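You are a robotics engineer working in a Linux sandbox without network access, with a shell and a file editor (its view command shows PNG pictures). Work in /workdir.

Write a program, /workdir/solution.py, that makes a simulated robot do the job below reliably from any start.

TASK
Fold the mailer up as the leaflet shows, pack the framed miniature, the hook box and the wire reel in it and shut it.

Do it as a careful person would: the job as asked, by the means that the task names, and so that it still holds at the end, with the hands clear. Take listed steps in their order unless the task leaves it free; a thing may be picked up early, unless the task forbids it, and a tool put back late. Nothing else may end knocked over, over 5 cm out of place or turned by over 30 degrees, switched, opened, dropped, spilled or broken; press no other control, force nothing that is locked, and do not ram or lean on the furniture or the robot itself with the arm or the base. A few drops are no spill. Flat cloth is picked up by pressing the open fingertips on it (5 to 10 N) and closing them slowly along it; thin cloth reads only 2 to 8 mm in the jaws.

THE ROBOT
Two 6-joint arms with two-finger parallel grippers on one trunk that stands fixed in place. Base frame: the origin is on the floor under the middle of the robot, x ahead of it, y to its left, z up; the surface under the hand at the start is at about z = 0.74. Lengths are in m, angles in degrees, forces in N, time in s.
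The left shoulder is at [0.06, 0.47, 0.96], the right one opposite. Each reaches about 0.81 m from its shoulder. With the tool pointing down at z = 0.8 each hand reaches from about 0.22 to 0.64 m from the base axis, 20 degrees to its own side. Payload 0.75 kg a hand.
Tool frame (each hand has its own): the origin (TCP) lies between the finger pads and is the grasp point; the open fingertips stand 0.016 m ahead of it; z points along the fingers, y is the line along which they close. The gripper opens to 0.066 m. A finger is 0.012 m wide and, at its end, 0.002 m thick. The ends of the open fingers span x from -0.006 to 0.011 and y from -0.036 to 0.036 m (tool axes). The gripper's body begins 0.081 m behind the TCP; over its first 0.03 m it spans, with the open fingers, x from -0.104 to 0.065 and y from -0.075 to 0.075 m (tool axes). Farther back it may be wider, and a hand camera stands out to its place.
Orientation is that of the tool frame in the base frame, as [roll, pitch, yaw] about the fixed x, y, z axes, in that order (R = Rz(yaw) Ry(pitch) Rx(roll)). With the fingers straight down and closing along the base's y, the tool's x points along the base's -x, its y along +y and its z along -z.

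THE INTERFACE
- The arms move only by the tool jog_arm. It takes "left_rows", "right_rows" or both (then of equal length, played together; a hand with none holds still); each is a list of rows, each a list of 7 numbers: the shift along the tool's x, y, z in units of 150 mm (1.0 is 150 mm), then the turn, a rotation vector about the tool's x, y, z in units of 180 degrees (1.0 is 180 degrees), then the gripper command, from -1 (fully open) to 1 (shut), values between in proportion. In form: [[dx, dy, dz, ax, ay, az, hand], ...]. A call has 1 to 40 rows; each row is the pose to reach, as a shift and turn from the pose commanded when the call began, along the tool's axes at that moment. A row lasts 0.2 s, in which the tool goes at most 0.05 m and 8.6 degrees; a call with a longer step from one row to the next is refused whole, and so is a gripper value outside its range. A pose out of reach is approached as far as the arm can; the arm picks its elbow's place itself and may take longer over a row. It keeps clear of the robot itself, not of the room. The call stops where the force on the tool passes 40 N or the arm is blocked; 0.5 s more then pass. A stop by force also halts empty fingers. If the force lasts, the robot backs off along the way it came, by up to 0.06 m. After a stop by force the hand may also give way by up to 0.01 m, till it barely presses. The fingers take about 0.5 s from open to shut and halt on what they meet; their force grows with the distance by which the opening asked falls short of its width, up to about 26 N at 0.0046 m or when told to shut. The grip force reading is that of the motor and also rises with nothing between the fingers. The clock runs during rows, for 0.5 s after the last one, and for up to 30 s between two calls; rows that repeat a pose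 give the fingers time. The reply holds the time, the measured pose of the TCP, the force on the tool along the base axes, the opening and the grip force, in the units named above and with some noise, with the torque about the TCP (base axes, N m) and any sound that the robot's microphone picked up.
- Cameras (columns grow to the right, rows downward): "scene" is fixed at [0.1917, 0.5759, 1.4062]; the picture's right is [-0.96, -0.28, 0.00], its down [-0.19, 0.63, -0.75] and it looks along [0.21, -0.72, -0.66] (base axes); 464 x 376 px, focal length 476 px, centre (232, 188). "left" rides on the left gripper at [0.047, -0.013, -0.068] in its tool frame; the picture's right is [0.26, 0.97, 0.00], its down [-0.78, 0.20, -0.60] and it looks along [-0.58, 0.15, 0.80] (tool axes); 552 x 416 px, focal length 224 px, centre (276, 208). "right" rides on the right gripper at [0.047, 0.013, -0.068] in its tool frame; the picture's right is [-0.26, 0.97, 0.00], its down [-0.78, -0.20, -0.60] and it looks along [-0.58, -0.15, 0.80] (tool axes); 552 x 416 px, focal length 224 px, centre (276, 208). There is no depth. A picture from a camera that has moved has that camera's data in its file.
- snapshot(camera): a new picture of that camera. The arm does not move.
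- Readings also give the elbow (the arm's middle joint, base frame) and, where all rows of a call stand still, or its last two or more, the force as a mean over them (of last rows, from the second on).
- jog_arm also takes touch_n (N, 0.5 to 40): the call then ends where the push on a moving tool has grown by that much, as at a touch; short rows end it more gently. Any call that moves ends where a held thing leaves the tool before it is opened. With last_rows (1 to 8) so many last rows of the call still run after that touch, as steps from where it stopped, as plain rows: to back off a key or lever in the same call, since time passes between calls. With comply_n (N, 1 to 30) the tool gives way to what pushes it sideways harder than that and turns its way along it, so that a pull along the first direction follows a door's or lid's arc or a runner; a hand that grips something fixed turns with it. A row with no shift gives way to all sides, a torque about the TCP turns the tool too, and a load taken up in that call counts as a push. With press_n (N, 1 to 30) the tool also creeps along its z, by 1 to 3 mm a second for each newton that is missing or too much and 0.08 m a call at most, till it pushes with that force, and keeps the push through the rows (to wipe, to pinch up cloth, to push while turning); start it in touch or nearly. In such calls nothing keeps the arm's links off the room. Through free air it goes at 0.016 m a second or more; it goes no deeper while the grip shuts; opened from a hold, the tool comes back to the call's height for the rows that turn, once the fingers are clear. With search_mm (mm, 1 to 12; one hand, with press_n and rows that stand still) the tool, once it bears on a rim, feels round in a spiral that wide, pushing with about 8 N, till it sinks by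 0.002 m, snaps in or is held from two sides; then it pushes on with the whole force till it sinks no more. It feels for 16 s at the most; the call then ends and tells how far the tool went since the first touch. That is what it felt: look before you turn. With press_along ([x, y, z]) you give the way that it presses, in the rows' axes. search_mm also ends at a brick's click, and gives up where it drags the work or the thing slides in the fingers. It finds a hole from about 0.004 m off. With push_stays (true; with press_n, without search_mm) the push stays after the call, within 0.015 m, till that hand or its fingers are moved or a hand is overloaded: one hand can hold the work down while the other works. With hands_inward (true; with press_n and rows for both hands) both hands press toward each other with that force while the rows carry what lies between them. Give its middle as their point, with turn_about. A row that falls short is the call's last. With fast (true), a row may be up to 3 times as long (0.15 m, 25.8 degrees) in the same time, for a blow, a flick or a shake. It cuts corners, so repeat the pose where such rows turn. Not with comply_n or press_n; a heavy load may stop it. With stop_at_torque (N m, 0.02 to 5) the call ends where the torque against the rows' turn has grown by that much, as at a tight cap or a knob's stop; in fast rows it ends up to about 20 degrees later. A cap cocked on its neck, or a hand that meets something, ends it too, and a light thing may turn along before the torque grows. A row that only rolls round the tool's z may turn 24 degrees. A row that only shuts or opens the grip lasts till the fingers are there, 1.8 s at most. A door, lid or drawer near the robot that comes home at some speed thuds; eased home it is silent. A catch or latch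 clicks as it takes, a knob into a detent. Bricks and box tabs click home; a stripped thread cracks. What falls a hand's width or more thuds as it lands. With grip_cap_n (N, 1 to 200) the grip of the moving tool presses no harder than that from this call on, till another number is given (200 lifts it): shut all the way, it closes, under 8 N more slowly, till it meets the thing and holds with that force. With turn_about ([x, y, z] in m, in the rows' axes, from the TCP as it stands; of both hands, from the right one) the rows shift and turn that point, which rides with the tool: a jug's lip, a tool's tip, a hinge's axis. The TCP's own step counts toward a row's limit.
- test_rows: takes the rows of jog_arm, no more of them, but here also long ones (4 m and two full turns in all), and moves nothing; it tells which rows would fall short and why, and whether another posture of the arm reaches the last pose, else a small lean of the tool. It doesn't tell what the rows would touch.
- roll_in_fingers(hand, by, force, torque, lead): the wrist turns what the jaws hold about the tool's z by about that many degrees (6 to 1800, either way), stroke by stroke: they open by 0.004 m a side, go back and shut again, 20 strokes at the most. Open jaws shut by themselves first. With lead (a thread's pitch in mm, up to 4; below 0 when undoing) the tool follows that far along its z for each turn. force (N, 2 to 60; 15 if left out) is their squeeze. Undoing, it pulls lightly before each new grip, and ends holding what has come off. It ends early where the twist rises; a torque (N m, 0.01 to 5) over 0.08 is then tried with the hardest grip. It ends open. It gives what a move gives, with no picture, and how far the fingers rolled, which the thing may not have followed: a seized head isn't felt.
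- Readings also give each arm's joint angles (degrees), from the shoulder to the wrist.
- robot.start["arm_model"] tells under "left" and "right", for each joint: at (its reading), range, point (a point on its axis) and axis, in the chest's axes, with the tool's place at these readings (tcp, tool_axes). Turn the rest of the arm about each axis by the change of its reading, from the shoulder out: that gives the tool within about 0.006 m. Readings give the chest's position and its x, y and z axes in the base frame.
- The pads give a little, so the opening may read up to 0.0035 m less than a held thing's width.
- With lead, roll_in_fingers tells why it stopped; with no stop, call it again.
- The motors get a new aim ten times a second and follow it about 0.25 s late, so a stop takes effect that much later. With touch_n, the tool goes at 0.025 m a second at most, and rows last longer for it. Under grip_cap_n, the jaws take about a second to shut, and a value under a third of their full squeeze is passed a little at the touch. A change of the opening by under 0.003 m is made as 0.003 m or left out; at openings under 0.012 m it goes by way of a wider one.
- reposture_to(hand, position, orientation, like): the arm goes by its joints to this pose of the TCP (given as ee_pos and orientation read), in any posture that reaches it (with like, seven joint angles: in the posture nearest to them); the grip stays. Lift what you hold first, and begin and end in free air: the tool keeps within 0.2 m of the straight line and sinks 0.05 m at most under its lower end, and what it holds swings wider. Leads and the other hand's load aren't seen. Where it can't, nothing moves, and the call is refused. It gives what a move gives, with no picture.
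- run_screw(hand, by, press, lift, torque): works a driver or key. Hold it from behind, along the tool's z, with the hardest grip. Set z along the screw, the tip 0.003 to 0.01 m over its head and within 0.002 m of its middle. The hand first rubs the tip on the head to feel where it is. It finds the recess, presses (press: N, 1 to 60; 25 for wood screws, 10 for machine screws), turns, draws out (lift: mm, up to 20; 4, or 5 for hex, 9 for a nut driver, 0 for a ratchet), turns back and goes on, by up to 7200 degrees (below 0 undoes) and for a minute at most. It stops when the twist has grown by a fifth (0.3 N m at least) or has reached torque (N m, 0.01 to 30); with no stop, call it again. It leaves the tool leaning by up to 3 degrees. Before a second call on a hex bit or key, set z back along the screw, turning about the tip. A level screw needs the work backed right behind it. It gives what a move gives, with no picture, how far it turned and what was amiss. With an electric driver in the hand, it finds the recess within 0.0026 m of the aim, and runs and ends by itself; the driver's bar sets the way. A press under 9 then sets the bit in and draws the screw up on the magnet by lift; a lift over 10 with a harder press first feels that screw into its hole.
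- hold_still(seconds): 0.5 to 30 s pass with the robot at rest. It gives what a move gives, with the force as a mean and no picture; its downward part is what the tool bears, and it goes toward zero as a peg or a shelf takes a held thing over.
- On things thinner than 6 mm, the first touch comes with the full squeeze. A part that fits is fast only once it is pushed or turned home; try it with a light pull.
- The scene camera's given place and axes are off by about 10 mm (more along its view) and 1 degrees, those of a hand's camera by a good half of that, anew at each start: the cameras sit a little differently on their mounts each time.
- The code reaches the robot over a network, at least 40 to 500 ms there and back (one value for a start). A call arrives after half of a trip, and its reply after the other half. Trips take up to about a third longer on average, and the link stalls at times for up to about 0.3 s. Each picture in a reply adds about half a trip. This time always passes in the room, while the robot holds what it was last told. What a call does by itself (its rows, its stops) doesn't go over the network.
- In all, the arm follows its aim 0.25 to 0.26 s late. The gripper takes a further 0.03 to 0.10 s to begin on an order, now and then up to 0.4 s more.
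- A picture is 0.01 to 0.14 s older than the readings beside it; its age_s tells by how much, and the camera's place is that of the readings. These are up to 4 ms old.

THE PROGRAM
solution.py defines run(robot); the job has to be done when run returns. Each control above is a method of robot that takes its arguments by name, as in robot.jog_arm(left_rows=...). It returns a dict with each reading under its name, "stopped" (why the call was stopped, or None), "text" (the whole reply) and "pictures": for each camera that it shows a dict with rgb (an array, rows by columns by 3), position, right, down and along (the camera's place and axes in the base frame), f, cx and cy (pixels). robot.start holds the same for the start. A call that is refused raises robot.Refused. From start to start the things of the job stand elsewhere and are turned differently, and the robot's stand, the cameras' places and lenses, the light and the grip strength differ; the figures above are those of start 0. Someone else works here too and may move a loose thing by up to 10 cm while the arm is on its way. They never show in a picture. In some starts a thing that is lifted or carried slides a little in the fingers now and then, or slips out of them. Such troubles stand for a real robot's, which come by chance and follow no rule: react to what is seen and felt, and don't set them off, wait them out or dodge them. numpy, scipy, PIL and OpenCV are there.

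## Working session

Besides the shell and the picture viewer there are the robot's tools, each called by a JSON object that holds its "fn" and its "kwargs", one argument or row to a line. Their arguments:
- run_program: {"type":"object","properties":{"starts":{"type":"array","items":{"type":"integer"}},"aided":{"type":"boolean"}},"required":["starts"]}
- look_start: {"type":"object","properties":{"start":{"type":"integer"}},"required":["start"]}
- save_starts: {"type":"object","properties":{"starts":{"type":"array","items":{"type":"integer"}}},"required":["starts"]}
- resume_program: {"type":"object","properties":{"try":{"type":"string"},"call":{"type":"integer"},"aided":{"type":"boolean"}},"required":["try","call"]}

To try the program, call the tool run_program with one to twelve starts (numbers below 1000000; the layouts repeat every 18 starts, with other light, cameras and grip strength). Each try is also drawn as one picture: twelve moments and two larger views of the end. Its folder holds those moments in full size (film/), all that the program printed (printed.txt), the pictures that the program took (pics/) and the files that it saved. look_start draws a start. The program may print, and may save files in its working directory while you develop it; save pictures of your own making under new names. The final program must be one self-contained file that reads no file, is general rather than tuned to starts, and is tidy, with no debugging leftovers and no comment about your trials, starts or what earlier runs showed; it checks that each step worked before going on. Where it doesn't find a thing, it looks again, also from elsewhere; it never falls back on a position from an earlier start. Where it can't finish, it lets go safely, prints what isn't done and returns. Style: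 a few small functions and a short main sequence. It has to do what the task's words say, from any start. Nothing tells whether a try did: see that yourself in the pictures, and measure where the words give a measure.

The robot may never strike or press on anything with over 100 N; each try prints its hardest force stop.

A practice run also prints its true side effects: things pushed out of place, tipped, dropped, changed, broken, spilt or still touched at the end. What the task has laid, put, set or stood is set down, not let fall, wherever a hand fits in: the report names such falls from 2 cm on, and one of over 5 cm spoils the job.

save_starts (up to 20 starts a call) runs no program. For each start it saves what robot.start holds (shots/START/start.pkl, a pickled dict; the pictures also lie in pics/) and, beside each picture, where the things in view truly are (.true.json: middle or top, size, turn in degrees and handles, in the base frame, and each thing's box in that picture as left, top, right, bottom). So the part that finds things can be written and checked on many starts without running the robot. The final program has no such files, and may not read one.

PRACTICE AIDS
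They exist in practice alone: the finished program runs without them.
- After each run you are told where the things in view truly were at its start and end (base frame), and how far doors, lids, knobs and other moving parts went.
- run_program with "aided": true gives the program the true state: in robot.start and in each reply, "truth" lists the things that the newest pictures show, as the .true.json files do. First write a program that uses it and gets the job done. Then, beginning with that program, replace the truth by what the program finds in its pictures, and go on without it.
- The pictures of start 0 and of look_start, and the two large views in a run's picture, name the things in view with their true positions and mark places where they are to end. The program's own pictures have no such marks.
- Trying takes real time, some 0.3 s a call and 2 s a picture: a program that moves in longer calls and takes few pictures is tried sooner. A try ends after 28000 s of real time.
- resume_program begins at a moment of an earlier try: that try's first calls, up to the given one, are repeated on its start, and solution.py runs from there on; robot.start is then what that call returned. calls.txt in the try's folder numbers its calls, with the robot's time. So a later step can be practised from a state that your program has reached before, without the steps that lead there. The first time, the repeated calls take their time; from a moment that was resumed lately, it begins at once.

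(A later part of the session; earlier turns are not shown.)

```bash
cd /workdir; for n in 0 6 15 12; do echo == $n; grep -E "^#" runs/055_start$n/log.txt | grep -vE "^# look err \[[^]]*\] $" | cut -c1-190; done
```

```text
== 0
# ===== 0 look the table over
# state spot [342.9 -89.9  -1.4] cpu 8
# ===== 1 bring the blank within reach
# state spot [342.9 -89.9  -1.4] cpu 0
# ===== 2 fold the back ears
# PRINT the finger slipped off the edge of the flap
# PRINT the finger slipped off the edge of the flap
# state Lbe=91 Rbe=88 spot [347.  -90.8  -3.2] cpu 1
# ===== 3 start the front and back walls
# state Lbe=91 Rbe=88 back=46 front=31 spot [367.6 -17.7  -1.9] cpu 1
# ===== 4 raise the front wall
# look err [0.2 0.7 0.6] Ri 22/-0 
# state Lt=4 Li=19 Lbe=91 Rbe=88 Lfe=-2 back=46 front=83 Rfe=-2 spot [367.5 -18.3  -1.9] cpu 1
# ===== 5 fold the front ears
# look err [ 0.6 -0.  -0.3] Lfe -0/92 
# state Lt=4 Li=19 Lbe=91 Rbe=88 Lfe=92 back=44 front=83 Rfe=92 spot [373.9 -20.2  -1.6] cpu 1
# ===== 6 roll the side walls over
# look err [-0.2  0.3  0.3] front 89/83 
# look err [-0.4  0.1 -0.7] Li 17/38 Lt 34/7 
# look err [ -2.1 -55.2   0.4] WRONG
# look err [ 0.8 -0.1 -0.4] Rfe 91/79 
# PRINT 6 TROUBLE the right side wall did not lock
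# look err [  6.1 -55.5   1. ] WRONG
# look err [ 0.1  0.8 -0.6] Ri 167/0 Rt 187/0 
# state Lo=90 Lt=81 Li=98 Lbe=90 Rbe=88 Lfe=90 back=87 front=88 Rfe=78 spot [350.6  -6.9  15.3] cpu 6
# ===== 7 pack the things
# state Lo=90 Lt=81 Li=98 Lbe=90 Rbe=88 Lfe=90 back=87 front=88 Rfe=78 lid=-1 spot [350.6  -6.9  15.3] cpu 1
# ===== 8 fold the lid wings and the tuck flap
# look err [-0.  -0.7  0.7] Ro 90/0 
# look err [ 0.2 -0.1  0.2] tuck 70/78 
# PRINT 8 TROUBLE no card between the fingers
# look err [-0.4 -0.6 -0.2] Rfe 78/90 
# PRINT 8 TROUBLE no card between the fingers
== 6
# ===== 0 look the table over
# state spot [344.9 -57.2 -28.7] cpu 6
# ===== 1 bring the blank within reach
# state spot [344.9 -57.2 -28.7] cpu 0
# ===== 2 fold the back ears
# state Lbe=92 Rbe=93 spot [347.7 -54.1 -28.3] cpu 1
# ===== 3 start the front and back walls
# state front=29 Lbe=92 back=47 Rbe=90 spot [365.5 -16.3  -1.6] cpu 1
# ===== 4 raise the front wall
# look err [-0.7  0.6  0.3] front 78/84 
# state Lfe=-6 Lt=6 front=84 Li=17 Lbe=92 back=46 Rbe=90 Rfe=-6 Ri=22 Rt=3 spot [366.5 -17.7  -1.5] cpu 1
# ===== 5 fold the front ears
# state Lfe=90 Lt=6 front=84 Li=17 Lbe=92 back=44 Rbe=90 Rfe=90 Ri=22 Rt=3 spot [368.9 -16.6  -0.5] cpu 1
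# ===== 6 roll the side walls over
# look err [-1.  -0.5  0.5] front 89/84 
# look err [-1.3 -1.1 -0. ] Li 13/33 Lt 35/11 
# state Lfe=90 Lo=90 Lt=82 front=89 Li=98 Lbe=90 back=89 Rbe=90 Rfe=90 Ri=99 Rt=80 Ro=90 spot [373.7 -16.6   0.4] cpu 3
# ===== 7 pack the things
# PRINT 7 TROUBLE the framed miniature is not in the fingers
# state Lfe=90 Lo=90 Lt=82 front=89 Li=98 Lbe=90 back=89 Rbe=90 Rfe=90 tuck=58 lid=-3 Ri=99 Rt=80 Ro=90 spot [373.7 -16.6   0.4] cpu 1
# ===== 8 fold the lid wings and the tuck flap
# PRINT no card between the fingers
# look err [-0.5 -0.4  0.4] Lw 94/83 
# look err [-0.1 -1.3  0. ] Lw 83/90 
# state Lfe=90 Lo=90 Lt=82 front=90 Li=98 Lbe=90 back=89 Rw=89 Rbe=90 Lw=90 Rfe=90 tuck=58 lid=-4 Ri=99 Rt=80 Ro=90 spot [394.3 -19.2  -0.7] cpu 2
# ===== 9 shut the lid
# PRINT the right arm was stopped: stopped in row 20 (right hand): the force on the tool passed its limit at 40 N (the readings are from after the stop); the commanded pose is now the measur
# look err [12.4  4.3  8.1] lid 28/16 WRONG
# PRINT the right arm was stopped: stopped in row 18 (right hand): the force on the tool passed its limit at 40 N (the readings are from after the stop); the commanded pose is now the measur
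# look err [-0.3  0.5  0.4] tuck 72/62 
# look err [-0.4  1.2  0.2] tuck 54/49 
# PRINT 9 TROUBLE the lid panel is not bent far enough
# look err [-1.1  1.5  0.6] tuck 55/49 
# look err [-0.6  1.2  0.6] tuck 54/49 
# look err [-0.8  1.   0.9] tuck 54/49 
# PRINT 9 TROUBLE the lid panel is not bent far enough
== 15
# ===== 0 look the table over
# state spot [ 329.3 -147.1    3. ] cpu 7
# ===== 1 bring the blank within reach
# state spot [ 329.3 -147.1    3. ] cpu 0
# ===== 2 fold the back ears
# PRINT the finger slipped off the edge of the flap
# state Lbe=94 Rbe=92 spot [ 329.7 -144.7    3. ] cpu 1
# ===== 3 start the front and back walls
# state Lbe=94 front=31 Rbe=90 back=47 spot [366.6 -46.3  -3.6] cpu 1
# ===== 4 raise the front wall
# look err [ 0.7 -0.  -0.2] Ri 22/-0 
# state Lbe=94 front=82 Rbe=90 back=46 spot [369.5 -44.1  -3.1] cpu 1
# ===== 5 fold the front ears
# look err [ 0.   1.6 -0. ] Li 22/0 
# look err [0.4 1.1 0.7] Lfe 92/86 
# state Lfe=86 Lbe=94 Rfe=90 front=83 Rbe=90 back=44 spot [373.7 -45.9  -3.3] cpu 1
# ===== 6 roll the side walls over
# look err [0.5 0.6 0.7] front 89/82 
# look err [ 3.8 57.8  0.7] WRONG
# look err [0.  0.6 0.8] Lfe 86/70 
# look err [-1.3 -0.4  0.9] Lo 89/0 Lfe 70/43 Lbe 94/77 Lt 80/0 Li 99/0 back 86/45 
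# PRINT 6 TROUBLE the right outer wall panel is not bent far enough
# look err [-0.4  0.1  0.6] Ri 38/-0 Rt 6/-0 
# look err [ 1.6 60.2 -0.6] WRONG
# look err [-1.4 -0.6  0.6] Lo 91/0 Lfe 45/36 Lt 80/0 Li 99/0 back 86/45 
# PRINT 6 TROUBLE the right outer wall panel is not bent far enough
== 12
# ===== 0 look the table over
# state spot [361.4  34.4  -5.3] cpu 6
# ===== 1 bring the blank within reach
# state spot [361.4  34.4  -5.3] cpu 0
# ===== 2 fold the back ears
# PRINT the finger slipped off the edge of the flap
# PRINT the finger slipped off the edge of the flap
# PRINT the finger slipped off the edge of the flap
# state Lbe=91 Rbe=93 spot [361.2  35.3  -4.2] cpu 1
# ===== 3 start the front and back walls
# state front=30 Lbe=91 back=47 Rbe=90 spot [367.   -5.7  -1.9] cpu 1
# ===== 4 raise the front wall
# state Lfe=-1 front=83 Lt=4 Ri=21 Lbe=91 back=46 Li=21 Rt=4 Rbe=90 Rfe=-1 spot [367.5  -6.2  -1.9] cpu 1
# ===== 5 fold the front ears
# state Lfe=91 front=83 Lt=4 Ri=21 Lbe=91 back=44 Li=21 Rt=4 Rbe=90 Rfe=90 spot [371.1  -7.5  -1.5] cpu 1
# ===== 6 roll the side walls over
# look err [ 1.5  0.5 -0.2] front 89/83 
# state Lo=90 Lfe=90 front=89 Lt=80 Ri=98 Lbe=90 back=89 Li=99 Rt=81 Rbe=90 Ro=90 Rfe=90 spot [378.8  -4.   -1.7] cpu 3
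# ===== 7 pack the things
# PRINT 7 TROUBLE the framed miniature is not in the fingers
# PRINT 7 TROUBLE the hook box cannot be picked up
```

View /workdir/runs/055_start6/film.png

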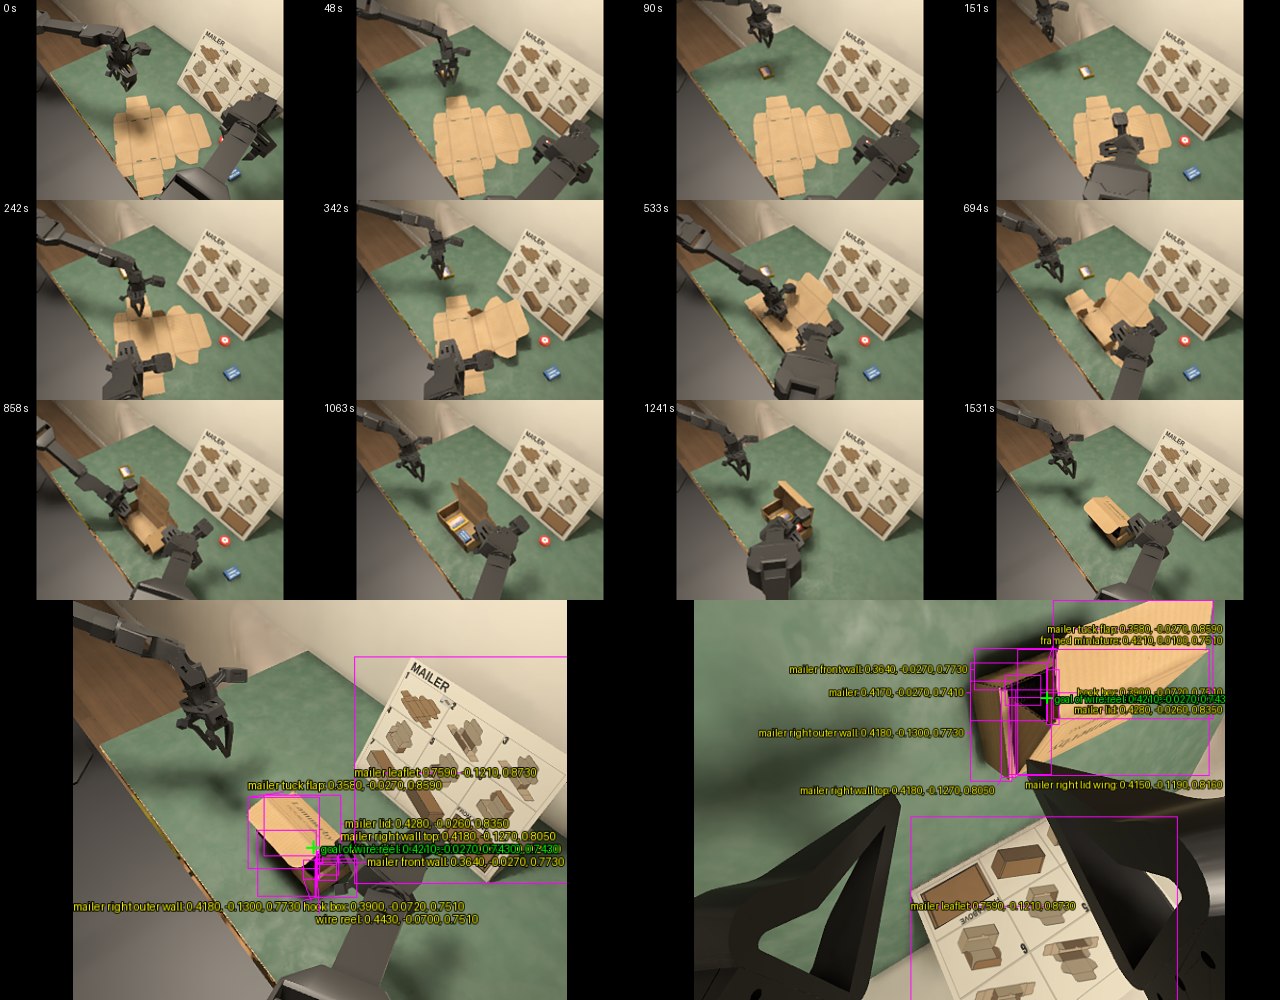

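```bash
cd /workdir; ls; wc -l src/*; cat build.sh; cat lg.sh; nproc
```

```text
an1.py
an2.py
an3.py
an4.py
an5.py
an6.py
an7.py
build.sh
cal.pkl
cal.py
calib0.py
calib1.py
calib2.py
calib3.py
chk.py
clr.py
clr2.py
dry.py
e1.py
e10.py
e11.py
e12.py
e13.py
e14.py
e15.py
e16.py
e17.py
e18.py
e19.py
e2.py
e20.py
e21.py
e3.py
e4.py
e5.py
e6.py
e7.py
e8.py
e9.py
ed.py
fake.py
feas.py
kin.py
lg.sh
lib0.py
lib1.py
lib2.py
lk.py
mk.sh
model.py
mont.py
off.py
ops.py
pics
plot.py
runs
shots
solution.py
src
st.py
start0
t1.py
t2.py
t3.py
t4.py
t5.py
t6.py
t7.py
t8.py
t9.py
tips.py
v
vis.py
x1.py
  118 src/dev.py
  353 src/p1.py
  372 src/p2.py
  356 src/p3.py
  344 src/p4.py
   40 src/stub.py
 1583 total
#!/bin/bash
cat src/p1.py src/p2.py src/p3.py src/p4.py "$@" > solution.py
#!/bin/bash
# lg.sh RUN FROM [TO]: log without the parking moves
sed -n "/===== $2/,/===== ${3:-99}/p" runs/$1/log.txt | grep -vE "^[0-9]+ t[0-9]+ [a-z_]+/park/(go|travel|settle)( [LR]\[[^ ]*\] e[^ ]* F[^ ]* w[0-9]+)? *$" | grep -vE "draw_back/(go|jaws) [LR][^ ]* e[^ ]* F[^ ]* w[0-9]+ *$" | grep -vE "/travel [LR][^ ]* e\[-?[0-3],-?[0-3],-?[0-3]\] F[^ ]* w[0-9]+ *$" | sed -E 's/^([0-9]+) t[0-9]+ ([a-z_<>]+\/)?/\1 /' | cut -c1-${W:-170}
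2
```

```bash
cd /workdir; cat src/p1.py
```

```text
"""Fold a roll-end mailer, pack three things in it and shut it.

Unless said otherwise, lengths are in mm and angles in degrees, in the mailer's frame: the origin lies on
the table under the middle of its base, x points toward the lid, y to the left and z up.
"""
from collections import namedtuple
from contextlib import contextmanager
from itertools import chain

import cv2
import numpy as np
from scipy.spatial.transform import Rotation

X, Y, Z = np.eye(3)
TABLE = 740.0
CARD = 3.0
WORK_SPOT = (365, -15, 0)  # x, y and yaw in the base frame at which both arms reach all of the mailer


class Trouble(Exception):
    """A step did not work."""


# ---------------------------------------------------------------- geometry

def vec(*values):
    return np.array(values, float)


def unit(v):
    return np.asarray(v, float) / np.linalg.norm(v)


def rot(axis, angle):
    return cv2.Rodrigues(unit(axis) * np.radians(angle))[0]


def polar(radius, angle):
    return radius * vec(np.cos(np.radians(angle)), np.sin(np.radians(angle)))


def placed(spot):
    """Axes and origin, in the base frame, of a frame that lies on the table at (x, y, yaw)."""
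    return rot(Z, spot[2]), vec(spot[0], spot[1], TABLE)


# ---------------------------------------------------------------- the blank

Panel = namedtuple('Panel', 'parent pivot axis outline')
SIDE_NAME = {1: 'left', -1: 'right'}
BASE_X, EAR_Y, WALL_Y, LID_Y = 54.0, 100.0, 99.7, 92.0
LID_HINGE, LID_LENGTH, WALL_HEIGHT = vec(54, 0, 65.1), 104.4, 66.0


def make_panels():
    """Each panel of the flat blank with its parent, its hinge and its outline (anticlockwise)."""
    def both(half):
        return half + [(x, -y) for x, y in half[::-1]]

    ear = [(56, 100), (56, 144), (60, 148), (100, 148), (113, 124), (114.5, 100)]
    wing = [(118, 92), (122, 105), (130, 117), (145, 132), (165, 146), (196, 146), (214, 92)]
    table = {'base': (None, (0, 0), (0, 1), both([(-54, 103.2), (54, 103.2)])),
             'front': ('base', (-54, 0), (0, 1), both([(-116.5, 100), (-54, 100)])),
             'back': ('base', (54, 0), (0, -1), both([(54, 100), (117.6, 100)])),
             'lid': ('back', (117.6, 0), (0, -1), both([(117.6, 92), (222, 92)])),
             'tuck': ('lid', (222, 0), (0, -1), both([(222, 89), (261, 89), (270, 86.6), (276.6, 80), (279, 71)]))}
    for s, side in SIDE_NAME.items():
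        for name, parent, y, points in (
                ('outer wall', 'base', 103.2, [(-54.5, 103.2), (-54.5, 166.3), (54.5, 166.3), (54.5, 103.2)]),
                ('wall top', side + ' outer wall', 166.3, [(-51, 166.3), (-51, 173.2), (51, 173.2), (51, 166.3)]),
                ('inner wall', side + ' wall top', 173.2, [(-51, 173.2), (-48, 234), (48, 234), (51, 173.2)]),
                ('front ear', 'front', 100, [(-x, y) for x, y in ear]),
                ('back ear', 'back', 100, ear),
                ('wing', 'lid', 92, wing)):
            table[f'{side} {name}'] = (parent, (0, s * y), (s, 0), [(x, s * y) for x, y in points])
    panels = {}
    for name, (parent, pivot, axis, points) in table.items():
        q = np.array(points, 'f4')
        q = q if cv2.contourArea(q, True) > 0 else q[::-1]
        panels[name] = Panel(parent, vec(*pivot, 0), vec(*axis, 0), np.c_[q, np.zeros(len(q))])
    return panels


PANELS = make_panels()


def panel_frames(angles):
    """For each panel, the turn and shift that take it from the flat blank to its place."""
    frames = {None: (np.eye(3), Z * CARD / 2)}
    for name, panel in PANELS.items():
        turn, (R, t) = rot(panel.axis, angles.get(name, 0.0)), frames[panel.parent]
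        frames[name] = R @ turn, t + R @ (panel.pivot - turn @ panel.pivot)
    del frames[None]
    return frames


# ---------------------------------------------------------------- the arms

UPPER, FORE, HAND, KINK = 305.9, 300.0, 199.7, np.radians(11.31)
TIP = vec(3, 0, 16)
OPEN = 66.0
DOWN = np.diag([-1.0, 1, -1])
GIVE = np.radians([0.6, 0.2, 0.27, 0.9, 0.55, 1.0]) / 1000
# How much is unknown: joint offsets, bend for each N m, shoulder shift, camera shift and turn, edge blur.
ARM_SPREAD = np.r_[0.7, 1, 1, 3, 3, 3, [0.6] * 6, 0.5, 0.5, 1.5, [6] * 3, [0.6] * 3, 0.5]
Way = namedtuple('Way', 'p R gap force', defaults=(None, None, (0, 0, 0)))


def about_y(a):
    return np.array([[np.cos(a), 0, np.sin(a)], [0, 1, 0], [-np.sin(a), 0, np.cos(a)]])


def about_z(a):
    return np.array([[np.cos(a), -np.sin(a), 0], [np.sin(a), np.cos(a), 0], [0, 0, 1]])


def links(q):
    """Points (from the shoulder) and axes of the six joints, and the tool's axes, at joint angles in radians."""
    waist = about_z(q[0])
    fore = waist @ about_y(q[1] + q[2])
    rolled = fore @ about_z(q[3])
    tool = rolled @ about_y(q[4]) @ about_z(q[5])
    elbow = UPPER * (waist @ about_y(q[1] + KINK))[:, 2]
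    wrist = elbow + FORE * fore[:, 2]
    points = np.array([0 * Z, 0 * Z, elbow, wrist, wrist, wrist])
    return points, np.array([Z, waist[:, 1], waist[:, 1], fore[:, 2], rolled[:, 1], tool[:, 2]]), tool


def forward(side, q):
    points, _, tool = links(q)
    return vec(60, 470 * side, 960) + points[3] + HAND * tool[:, 2], tool


def inverse(side, p, R):
    w = p - HAND * R[:, 2] - vec(60, 470 * side, 960)
    d = min(np.linalg.norm(w), UPPER + FORE - 0.001)
    waist, slope = np.arctan2(w[1], w[0]), np.arctan2(np.hypot(w[0], w[1]), w[2])
    upper = slope - np.arccos((UPPER ** 2 + d * d - FORE ** 2) / (2 * UPPER * d)) - KINK
    fore = slope + np.arccos((FORE ** 2 + d * d - UPPER ** 2) / (2 * FORE * d))
    M = (about_z(waist) @ about_y(fore)).T @ R
    return vec(waist, upper, fore - upper, np.arctan2(M[1, 2], M[0, 2]), np.arccos(np.clip(M[2, 2], -1, 1)),
               np.arctan2(M[2, 1], -M[2, 0]))


def loads(q):
    """Torque of the arm's weight on each joint, in N m."""
    points, axes, tool = links(q)
    elbow, wrist = points[2:4]
    mass = vec(0.79, 0.73, 0.115, 0.6)
    middles = np.array([0.68 * elbow, elbow + 190 * axes[3], wrist + 47 * axes[5], wrist + tool @ vec(-20, 0, 105)])
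    moments = np.array([mass[k:] @ (middles[k:] - point) for k, point in zip((0, 0, 1, 2, 2, 3), points)])
    return 0.00981 * (moments[:, 0] * axes[:, 1] - moments[:, 1] * axes[:, 0])


def joint_room(q):
    """How far the joints are from their limits and from a straight wrist."""
    q = np.degrees(q)
    return min(70 - q[1], q[2] - 10, 126 - q[4], q[4] - 3, 175 - abs(q[3]), 175 - abs(q[5]))


def fractions(n, ease):
    """Shares of a way in n steps; easing out keeps the soft joints from swinging past its end."""
    return np.r_[1:n, n - vec(0.45, 0.15, 0) if ease else n] / n


def camera_pose(picture):
    axes = np.c_[picture['right'], picture['down'], picture['along']]
    return 1000 * vec(*picture['position']), Rotation.from_matrix(axes).as_matrix()


class Arm:
    """Moves the point between the fingertips, allowing for the joints' offsets, sag, friction and give."""

    def __init__(self, job, side):
        self.job, self.side, self.name = job, side, SIDE_NAME[side]
        self.read(job.robot.start)
        (p, R), (eye, axes) = self.seen, camera_pose(job.robot.start['pictures'][self.name])
        self.mount = R.T @ (eye - p), R.T @ axes
        self.calibrate(0 * ARM_SPREAD)
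        self.rebase()
        self.goal, self.gap, self.push = self.q, OPEN, np.zeros(3)

    def calibrate(self, values):
        offset, bend, self.shift, lens_shift, lens_turn, self.blur = np.split(values, [6, 12, 15, 18, 21])
        self.offset, self.bend = np.radians([offset, bend])
        self.lens = self.mount[0] + lens_shift, cv2.Rodrigues(np.radians(lens_turn))[0] @ self.mount[1]

    def read(self, reply):
        self.seen = (1000 * vec(*reply[self.name + '_ee_pos']),
                     Rotation.from_euler('xyz', reply[self.name + '_orientation'], degrees=True).as_matrix())
        self.q = inverse(self.side, *self.seen)
        self.width = 1000 * reply[self.name + '_width']
        self.force = vec(*reply[self.name + '_ft_force'])

    def rebase(self):
        """Take it that the arm is told to stay where it is."""
        self.aim, self.way = self.q, np.zeros(6)
        self.told = self.order(self.q)

    def order(self, q):
        """The pose to ask for so that the joints come to rest at q."""
        torque = loads(q)
        sag = vec(0, 0.2, -0.25, 0, -0.05, 0) + torque * [0, 0.129, 0.245, 0.7, 0.45, 0]
        friction = vec(0.28, 0.11, 0.3, 0.15, 0.17, 0.27) + abs(torque) * [0, 0.09, 0.065, 0, 0, 0]
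        return forward(self.side, q + np.radians(self.way * friction - sag))

    def pose(self, q=None):
        """Where the fingertips are at these joint readings."""
        q = self.q if q is None else q
        p, R = forward(self.side, q + self.offset + self.bend * loads(q))
        return self.in_frame(p + R @ TIP - self.shift, R)

    def joints(self, p, R, force=(0, 0, 0)):
        """Joint readings at which the fingertips are at p and push with that force."""
        axes, origin = placed(self.job.spot)
        q = inverse(self.side, axes @ (p - R @ TIP) + origin + self.shift, axes @ R)
        points, joint_axes, tool = links(q)
        levers = np.cross(joint_axes, points[3] + tool @ (TIP + HAND * Z) - points)
        return q - self.offset - self.bend * loads(q) + GIVE * (levers @ axes @ force)

    def hand(self, tilt=0, lean=0, spin=0):
        """Fingers down and closing along y, then spun, with the wrist tilted to its own side and leant to the front."""
        return rot(Y, -lean) @ rot(X, -self.side * tilt) @ DOWN @ rot(Z, spin)

    def lean_to_reach(self, p, tilt, least=0, spin=0):
        """The least lean with which the arm reaches p with ease."""
        leans = range(least, 31, 2)
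        return next((k for k in leans if self.joints(p, self.hand(tilt, k, spin))[1] < np.radians(63)), leans[-1])

    def go(self, *ways, step=25):
        """Straight lines through the waypoints; a waypoint keeps the last turn and gap unless it gives new ones."""
        last, rows = Way(*self.pose(self.goal), self.gap, self.push), []
        for count, way in enumerate((Way(*way) for way in ways), 1):
            way = Way(vec(*way.p), last.R if way.R is None else way.R, last.gap if way.gap is None else way.gap,
                      vec(*way.force))
            turn = cv2.Rodrigues(last.R.T @ way.R)[0].ravel()
            n = int(max((np.linalg.norm(way.p - last.p) + 40 * np.linalg.norm(turn)) / step,
                        np.linalg.norm(way.force - last.force) / 3, np.degrees(np.linalg.norm(turn)) / 6) - 0.001) + 1
            for t in fractions(n, count == len(ways) and np.linalg.norm(way.p - last.p) > 9 * n):
                rows.append((self.joints(last.p + t * (way.p - last.p), last.R @ cv2.Rodrigues(t * turn)[0],
                                         last.force + t * (way.force - last.force)), way.gap))
            last = way
        self.goal, self.gap, self.push = self.joints(last.p, last.R), last.gap, last.force
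        self.play(rows)

    def travel(self, p, R, gap=None):
        """Through free air, by the joints."""
        start, self.goal = self.aim, self.joints(vec(*p), R)
        self.gap, self.push = self.gap if gap is None else gap, np.zeros(3)
        path = [forward(self.side, start + (self.goal - start) * t) for t in np.linspace(0, 1, 11)]
        worst = max(max(np.linalg.norm(b[0] - a[0]) / 28, np.linalg.norm(b[1] - a[1]) / 0.15) for a, b in zip(path, path[1:]))
        n = int(10 * worst) + 1
        self.play([(start + (self.goal - start) * t, self.gap) for t in fractions(n, True)])

    def jaws(self, gap):
        self.gap = gap
        self.play([(self.aim, gap)])

    def play(self, rows):
        """Send rows of joint angles and gaps; carry on where the robot only stops because card gave way in the jaws."""
        while rows:
            before, (p0, R0), coded = (self.aim, self.told), self.told, []
            for q, gap in rows[:40]:
                self.way = np.clip(self.way + (q - self.aim) / np.radians(0.04), -1, 1)
                self.aim, self.told = q, self.order(q)
                turn = cv2.Rodrigues(R0.T @ self.told[1])[0].ravel()
                coded.append(np.r_[R0.T @ (self.told[0] - p0) / 150, turn / np.pi, 1 - 2 * gap / OPEN].round(7).tolist())
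            try:
                reply = self.job.call('jog_arm', **{self.name + '_rows': coded})
            except self.job.robot.Refused as refusal:
                self.aim, self.told = before
                self.goal = self.aim
                raise Trouble(f'the {self.name} arm refused a move: {refusal}')
            stop = reply['stopped']
            if stop:
                self.job.recover(self)
                if 'left the tool' not in stop:
                    self.goal, self.push = self.q, np.zeros(3)
                    raise Trouble(f'the {self.name} arm was stopped: {stop}')
                rows = rows[int(stop.split('row ')[1].split()[0]) - 1:]
            elif 'out of reach' in reply['text']:
                self.settle()
                raise Trouble(f'the {self.name} arm does not reach')
            else:
                rows = rows[40:]

    def settle(self):
        """In free air: make sure of the pose that the robot holds as commanded."""
        self.rebase()
        self.goal, self.push = self.q, np.zeros(3)
        try:
            self.job.call('reposture_to', hand=self.name, position=(self.told[0] / 1000).tolist(),
                          orientation=Rotation.from_matrix(self.told[1]).as_euler('xyz', degrees=True).tolist())
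        except self.job.robot.Refused:
            pass

    def in_frame(self, p, R=np.eye(3)):
        """A pose of the base frame in the mailer's frame."""
        axes, origin = placed(self.job.spot)
        return axes.T @ (p - origin), axes.T @ R

    def lag(self):
        return self.pose()[0] - self.pose(self.goal)[0]

    def draw_back(self, distance=80, gap=None):
        """Let go and back off along the fingers."""
        p, R = self.pose(self.goal)
        self.go((p, R))
        if gap is not None:
            self.jaws(gap)
        self.go((p - distance * R[:, 2], R), step=15)

    def park(self):
        """Up, and out to this arm's own side, where its camera has the mailer in view."""
        p, R = self.pose(self.goal)
        self.go((p, R), (vec(p[0], p[1], max(p[2], 130)), R))
        home = vec(-55, 200 * self.side, 175)
        self.travel(home, self.hand(24, self.lean_to_reach(home, 24, 4)), OPEN)
        if np.linalg.norm(self.lag()) > 3:
            self.settle()


class Job:
    """The robot, and what is known of the mailer."""

    def __init__(self, robot):
        self.robot, self.heard, self.table, self.things = robot, '', None, {}
        self.spot, self.angles, self.expected = vec(*WORK_SPOT), dict.fromkeys(PANELS, 0.0), {}
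        self.arms = self.left, self.right = Arm(self, 1), Arm(self, -1)
        for arm in self.arms:
            arm.settle()

    def call(self, control, **arguments):
        reply = getattr(self.robot, control)(**arguments)
        for arm in self.arms:
            arm.read(reply)
        self.heard += ' '.join(line for line in reply['text'].splitlines() if 'heard' in line)
        return reply

    def wait(self, seconds):
        self.call('hold_still', seconds=seconds)

    def other(self, arm):
        return self.left if arm is self.right else self.right

    def recover(self, stopped):
        """A stop takes the push off both arms: give it back to the one that holds the work."""
        for arm in self.arms:
            arm.rebase()
        holder = self.other(stopped)
        if holder.push.any():
            force, holder.push = holder.push, np.zeros(3)
            holder.go((*holder.pose(holder.goal), None, force))
```

```bash
cd /workdir; cat src/p3.py
```

```text
# ---------------------------------------------------------------- holding

def finger(p, R, gap, sign, force=(0, 0, 0)):
    """The waypoint that puts one fingertip (the one toward sign * tool y) at p."""
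    return p - sign * gap / 2 * R[:, 1], R, gap, force


def press(arm, p, R, force, gap=0):
    """Come from above and press on something with the fingertips."""
    arm.travel(vec(p[0], p[1], 125), R, gap)
    arm.go((p + 12 * Z,))
    arm.go((p,), (p, R, gap, -force * Z), step=5)
    if abs(arm.lag()[2]) > 7:
        raise Trouble('the fingertips do not rest where they should')


def hold_base(arm, x=-2, y=25, lean=6, tilt=24):
    p = vec(x, y * arm.side, CARD)
    press(arm, p, arm.hand(tilt, arm.lean_to_reach(p, tilt, lean)), 17)


def pinch(arm, p, R, thickness, force=0):
    """Come along the fingers and take an upright piece of card between the pads; p is the grasp point."""
    p = p + 8 * R[:, 2]
    arm.travel(p - 70 * R[:, 2], R, thickness + 34)
    arm.go((p,), step=12)
    arm.jaws(thickness + 7)
    arm.jaws(0)
    if not thickness - 2.2 < arm.width < thickness + 3:
        raise Trouble('no card between the fingers')
    if force:
        arm.go((p, R, 0, -force * Z))


def let_go(arm):
    if arm.width > 1 or not arm.push.any():
        arm.draw_back(70, max(arm.gap, 34) if arm.width > 1 else None)
    arm.park()


# ---------------------------------------------------------------- folding

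def lift_flap(arm, hinge, radius, top, creep=0):
    """Raise a flap that lies flat by pushing on its edge with the outer finger; it keeps part of the bend."""
    s, out = arm.side, arm.side * Y
    lean = arm.lean_to_reach(hinge + out * (0.8 * radius - 33), 15)
    R, low = arm.hand(15, lean), 5 * np.sin(np.radians(lean))

    def at(r, angle, force=0, down=0, R=R):
        y, z = polar(r, angle)
        return finger(hinge + y * out + (z + low) * Z, R, OPEN, s, -force * unit(y * out + z * Z) - down * Z)

    arm.travel(at(radius + 6, 0)[0] + 100 * Z, R, OPEN)
    arm.go((at(radius + 6, 0)[0] + 8 * Z,))
    arm.go(at(radius + 5, 0), at(radius + 4, 0, 0, 4), at(radius, 0, 7, 4), *[at(radius, 0, 7, down) for down in (3, 2, 1, 0)], step=3)
    arm.go(*[at(radius - creep * a / top, a, 7) for a in np.linspace(0, top, 6)[1:]], step=4)
    if arm.lag() @ out < -6:
        raise Trouble('the finger slipped off the edge of the flap')
    arm.job.wait(3)
    arm.go(*[at(radius + 8, a) for a in (top, 0.6 * top, 0.3 * top)], at(radius + 8, 4, R=arm.hand(30, lean)), step=6)
    return lean


def over_bend(arm, arc, start, top):
    """Follow an arc of waypoints to the top angle, let the crease set, and ease off."""
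    arm.go(*[arc(a) for a in np.linspace(start, top, 11)], step=8)
    arm.job.wait(6)
    arm.go(*[arc(a) for a in np.linspace(top, 75, 6)[1:]], step=10)


def fold_back_ear(arm):
    s = arm.side
    hinge = vec(80, s * EAR_Y, 0)
    lean = lift_flap(arm, hinge, 48, 40)
    end_lean = arm.lean_to_reach(hinge + vec(0, -50 * s, 20), 20)

    def arc(a):
        y, z = polar(36, a) + polar(CARD / 2, a - 90)
        R = arm.hand(np.interp(a, [45, 100], [32, 20]), np.interp(a, [15, 100], [lean, end_lean]))
        return finger(hinge + vec(0, s * y, z + CARD / 2), R, np.interp(a, [70, 110], [OPEN, 30]), s)

    arm.go(finger(hinge + vec(0, 40 * s, 3 + lean / 12), arm.hand(32, lean), OPEN, s), step=4)
    over_bend(arm, arc, 15, 158)
    arm.park()


def ear_grasp(arm, back, lean, swing=0):
    """The grasp on a back ear when the back wall stands at that angle and the base is swung up about its front edge."""
    turn = rot(Y, -swing)
    x, z = polar(45, back + 38)
    R = turn @ arm.hand(0, lean)
    return vec(-BASE_X, 0, CARD / 2) + turn @ vec(2 * BASE_X + x, arm.side * EAR_Y, z), R


def steer_back_wall(arm, lean, *stages):
    """With an ear in the fingers, go through (back wall angle, swing) pairs; lean is the hand's with the wall flat."""
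    ways = []
    for a, b in zip(stages, stages[1:]):
        for back, swing in np.linspace(a, b, 7)[1:]:
            p, R = ear_grasp(arm, back, lean + back, swing)
            ways.append((p + 8 * R[:, 2], R))
    arm.go(*ways, step=7)


def better_spot(job, angles):
    """The spot nearest to WORK_SPOT to which the blank, so bent, can slide without touching anything."""
    room = room_map(job.table)
    points = np.concatenate(mailer_slabs((0, 0, 0), angles), 1)[0, ::3] - TABLE * Z
    points = np.vstack([points, [(0, y, 0) for y in (-255, 255)]])

    def score(spot):
        path = map(placed, np.linspace(job.spot, spot, 7)[1:])
        tight = sum(max(0, 12 - room_at(room, points @ axes.T + origin).min()) for axes, origin in path)
        return -np.linalg.norm((spot - WORK_SPOT) * (3, 1, 4)) - 5 * tight

    return max((climb(score, start, vec(3, 3, 1), (8, 4, 2, 1)) for start in (job.spot, vec(*WORK_SPOT))), key=lambda r: r[0])[1]


def slide_to(arm, spot):
    """Slide the mailer, which this hand holds, to another spot on the table."""
    job, (p, R) = arm.job, arm.pose(arm.goal)
    path = map(placed, np.linspace(job.spot, spot, 7)[1:])
    arm.go(*[(*arm.in_frame(axes @ p + origin, axes @ R), None, arm.push) for axes, origin in path], step=10)
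    job.spot = vec(*spot)


def drag_blank(arm):
    """Press the flat blank with both open fingertips and draw it nearer."""
    p = vec(0, 0, CARD)
    press(arm, p, arm.hand(0, arm.lean_to_reach(p, 0)), 7, OPEN)
    slide_to(arm, better_spot(arm.job, {}))
    arm.park()


def take_back_ear(arm):
    """Gives the lean that the hand would have with the back wall flat."""
    back = arm.job.angles['back']
    lean = arm.lean_to_reach(ear_grasp(arm, back, 0)[0], 0, -14)
    pinch(arm, *ear_grasp(arm, back, lean), CARD)
    return lean - back


def bend_back_wall(arm, top):
    lean = take_back_ear(arm)
    steer_back_wall(arm, lean, (arm.job.angles['back'], 0), (top, 0))
    arm.job.wait(5)
    steer_back_wall(arm, lean, (top, 0), (0.57 * top, 0))
    let_go(arm)


def start_front_wall(arm):
    """The front wall lies too near the robot to be lifted: it is held down, and the rest is swung up instead."""
    other, back = arm.job.other(arm), arm.job.angles['back']
    lean = take_back_ear(arm)
    press(other, vec(-95, 25 * other.side, CARD), other.hand(15, 3, -90 * other.side), 16)
    steer_back_wall(arm, lean, (back, 0), (back - 6, 62))
    arm.job.wait(5)
    steer_back_wall(arm, lean, (back - 6, 62), (back, 31))
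    other.draw_back(110)
    other.park()
    steer_back_wall(arm, lean, (back, 31), (back, 0))
    let_go(arm)


def fold_front_wall(arm):
    def arc(a):
        x, z = polar(50, a) + polar(CARD / 2, a - 90)
        R = arm.hand(np.interp(a, [50, 100], [0, 20]), np.interp(a, [60, 110], [14, 0]), 90 * arm.side)
        return finger(vec(-BASE_X - x, 62 * arm.side, z + CARD / 2), R, np.interp(a, [60, 110], [OPEN, 14]), -arm.side)

    start = max(8, arm.job.angles['front'] - 24)
    p, R = arc(start)[:2]
    arm.travel(p + vec(-10, 0, 90), R, OPEN)
    arm.go((p + vec(-10, 0, 3),))
    over_bend(arm, arc, start, 149)
    arm.park()


def start_side_flap(arm):
    lift_flap(arm, vec(-2, 169 * arm.side, 0), 65, 62, creep=2)
    arm.park()


def front_grasp(arm, angle):
    x, z = polar(48, angle)
    return vec(-BASE_X - x, 55 * arm.side, z + CARD / 2), rot(Y, angle - 90) @ arm.hand(18, 0, 90 * arm.side)


def steer_front_wall(arm, angle):
    p, R = front_grasp(arm, angle)
    arm.go((p + 8 * R[:, 2], R, 0, arm.push), (p + 8 * R[:, 2], R, 0, -10 * Z), step=4)
    arm.job.angles['front'] = angle


def hold_front_wall(arm):
    """Hold the wall just short of upright, so that its ears swing in clear of the base."""
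    pinch(arm, *front_grasp(arm, arm.job.angles['front']), CARD)
    steer_front_wall(arm, 83)


def fold_front_ear(arm):
    s = arm.side
    R = arm.hand(8, arm.lean_to_reach(vec(-35, 70 * s, 36), 8, 2))

    def arc(a):
        y, x = polar(34, a) + polar(12, a - 90)
        return vec(x - 58, s * (EAR_Y + y), 36), R, 0

    arm.travel(arc(-20)[0] + 85 * Z, R, 0)
    arm.go(arc(-20))
    over_bend(arm, arc, 0, 158)
    arm.park()


def raise_back_wall(arm):
    """The hand keeps its hold, for the wall would spring back."""
    steer_back_wall(arm, take_back_ear(arm), (arm.job.angles['back'], 0), (90, 0))
    arm.job.angles['back'] = 89


def raise_side_wall(arm):
    s = arm.side
    lean = arm.lean_to_reach(vec(-2, 200 * s, 20), 30)

    def at(y, z, tilt, least=0):
        return finger(vec(-2, s * y, z), arm.hand(tilt, max(least, lean)), OPEN, s)

    arm.travel(*at(245, 100, 30)[:3])
    arm.go(at(243, 3, 30))
    path = [at(222, 8, 30), at(208, 27, 28), at(188, 46, 25), at(150, 68, 16, 8), at(115, 84, 8, 21), at(82, 82, 4, 24)]
    arm.go(*path, step=8)
    arm.job.wait(4)
    arm.go(path[4], path[3], at(175, 95, 5, 20), at(180, 140, 0, 20), step=10)


def crease_wall_top(arm):
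    """Press the inner wall down right beside the wall top, or only the inner wall's own crease would bend."""
    R = arm.hand(5, 18, 90 * arm.side)

    def at(y, z, inward=0, down=0):
        return vec(-2, arm.side * y, z), R, 0, vec(0, -arm.side * inward, -down)

    arm.travel(*at(185, 130)[:3])
    arm.go(at(175, 55))
    arm.go(at(106, 77), at(103, 73), at(102, 68, 4, 6), at(100, 66.5, 8, 10), at(99, 66.5, 10, 14), at(99, 66.5, 10, 19), step=4)
    arm.job.wait(5)
    arm.go(at(100, 72), at(135, 80), at(175, 75), at(185, 130), step=12)


def roll_wall(arm):
    """Roll the inner wall over between the jaws, pinch the double wall and stroke down till the tabs click home."""
    s, job, R = arm.side, arm.job, arm.hand(0, 24)

    def outer(y, z, gap, tilt, lean=24):
        return finger(vec(-2, s * y, z), arm.hand(tilt, lean), gap, s)

    def middle(y, z, down=0):
        return vec(-2, s * y, z), R, None, -down * Z

    lean = arm.lean_to_reach(vec(-2, 170 * s, 60), 20, 12)
    arm.travel(*outer(240, 110, OPEN, 20, lean)[:3])
    arm.go(outer(235, 46, OPEN, 20, lean))
    arm.go(outer(177, 54, OPEN, 20, max(lean, 16)), outer(137, 50, OPEN, 20, 23), outer(120, 50, 56, 20), outer(104, 51, 46, 20),
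           outer(104, 43, 40, 14), outer(104, 32, 36, 6), outer(105, 20, 34, 0), step=6)
    for gap, y, z in ((25, 91, 21), (17, 95, 24), (8, 98.5, 28)):
        arm.go(middle(y, z), step=4)
        arm.jaws(gap)
    job.heard = ''
    for down in (14, 20, 24):
        arm.go(middle(WALL_Y, 28), middle(WALL_Y, 20, down), step=2)
        job.wait(1)
        if 'click' in job.heard:
            break
        arm.go(middle(WALL_Y, arm.pose()[0][2]))
        arm.jaws(13)
        arm.go(middle(WALL_Y - 0.5, 28), step=4)
        arm.jaws(8)
    z = arm.pose()[0][2]
    arm.go(middle(WALL_Y, z, 8))
    arm.jaws(0)
    arm.go(middle(WALL_Y, z, 10))
    return 'click' in job.heard


def hold_side_wall(arm):
    pinch(arm, vec(-22, arm.side * WALL_Y, 48), arm.hand(0, 24), 9.5, 10)


def press_wall_top(arm):
    p = vec(0, arm.side * (WALL_Y + 0.5), WALL_HEIGHT)
    R = arm.hand(40, arm.lean_to_reach(p, 40, 10, 90 * arm.side), 90 * arm.side)
    arm.travel(p - 60 * R[:, 2], R, 0)
    arm.go((p + 10 * Z,))
    arm.go((p,), (p, R, 0, -13 * Z), step=4)


# ---------------------------------------------------------------- the lid

def crease_tuck(arm):
    """Pinch the upright tuck flap at its corner and turn it about its crease."""
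    hinge = LID_HINGE + LID_LENGTH * Z
    R = arm.hand(68, 0, -90 * arm.side)
    p = vec(0, 72 * arm.side, 36)
    pinch(arm, hinge + p, R, CARD)

    def arc(a):
        return hinge + rot(Y, -a) @ (p + 8 * R[:, 2]), rot(Y, -a) @ R

    arm.go(*[arc(a) for a in np.linspace(0, 100, 11)[1:]], step=8)
    arm.job.wait(4)
    arm.go(*[arc(a) for a in np.linspace(100, 60, 5)[1:]], step=8)
    let_go(arm)


def fold_wing(arm):
    s = arm.side

    def arc(a):
        y, x = polar(36, a) + polar(np.interp(a, [0, 60], [8, 3]), a - 90)
        R = arm.hand(50, np.interp(a, [0, 60, 160], [-12, 0, 30]))
        return vec(BASE_X - x, s * (LID_Y + y), 100), R, 0

    p, R = arc(-22)[:2]
    arm.travel(p + vec(0, 70 * s, 70), R, 0)
    arm.go((p + vec(0, 45 * s, 0),), arc(-22))
    over_bend(arm, arc, 0, 158)
    arm.draw_back(70)
    arm.park()


def shut_lid(arm):
    """Cradle the lid's front edge between the fingers, squeeze the tuck flap in behind the front wall, and press."""
    s = arm.side

    def on_lid(lid, back=25):
        return LID_HINGE + rot(Y, -lid) @ vec(CARD / 2, 20 * s, LID_LENGTH - back)

    def push(lid, lean, gap=OPEN, down=0):
        return finger(on_lid(lid), arm.hand(12, lean, 90 * s), gap, s, -down * Z)

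    def cradle(lid, tuck):
        front = LID_HINGE + rot(Y, -lid) @ (vec(0, 20 * s, LID_LENGTH) + rot(Y, -tuck) @ vec(CARD / 2, 0, 33))
        across = on_lid(lid) - front
        return push(lid, np.degrees(np.arctan2(across[2], across[0])), np.linalg.norm(across))

    p, R = push(-8, -8)[:2]
    arm.travel(p + vec(0, 0, 110), R, OPEN)
    arm.go((p,))
    arm.go(*[push(a, -8) for a in np.linspace(0, 40, 6)], step=6)
    arm.go(cradle(42, 62), cradle(45, 80), cradle(48, 96), cradle(52, 112), cradle(58, 114), cradle(66, 112), step=5)
    arm.go(push(68, 35, 55), push(74, 10), push(80, -10), push(90, -14), push(93, -14, down=4), step=5)
    arm.job.wait(10)
    arm.go(push(85, -14), push(70, -14), step=4)
    arm.park()
```

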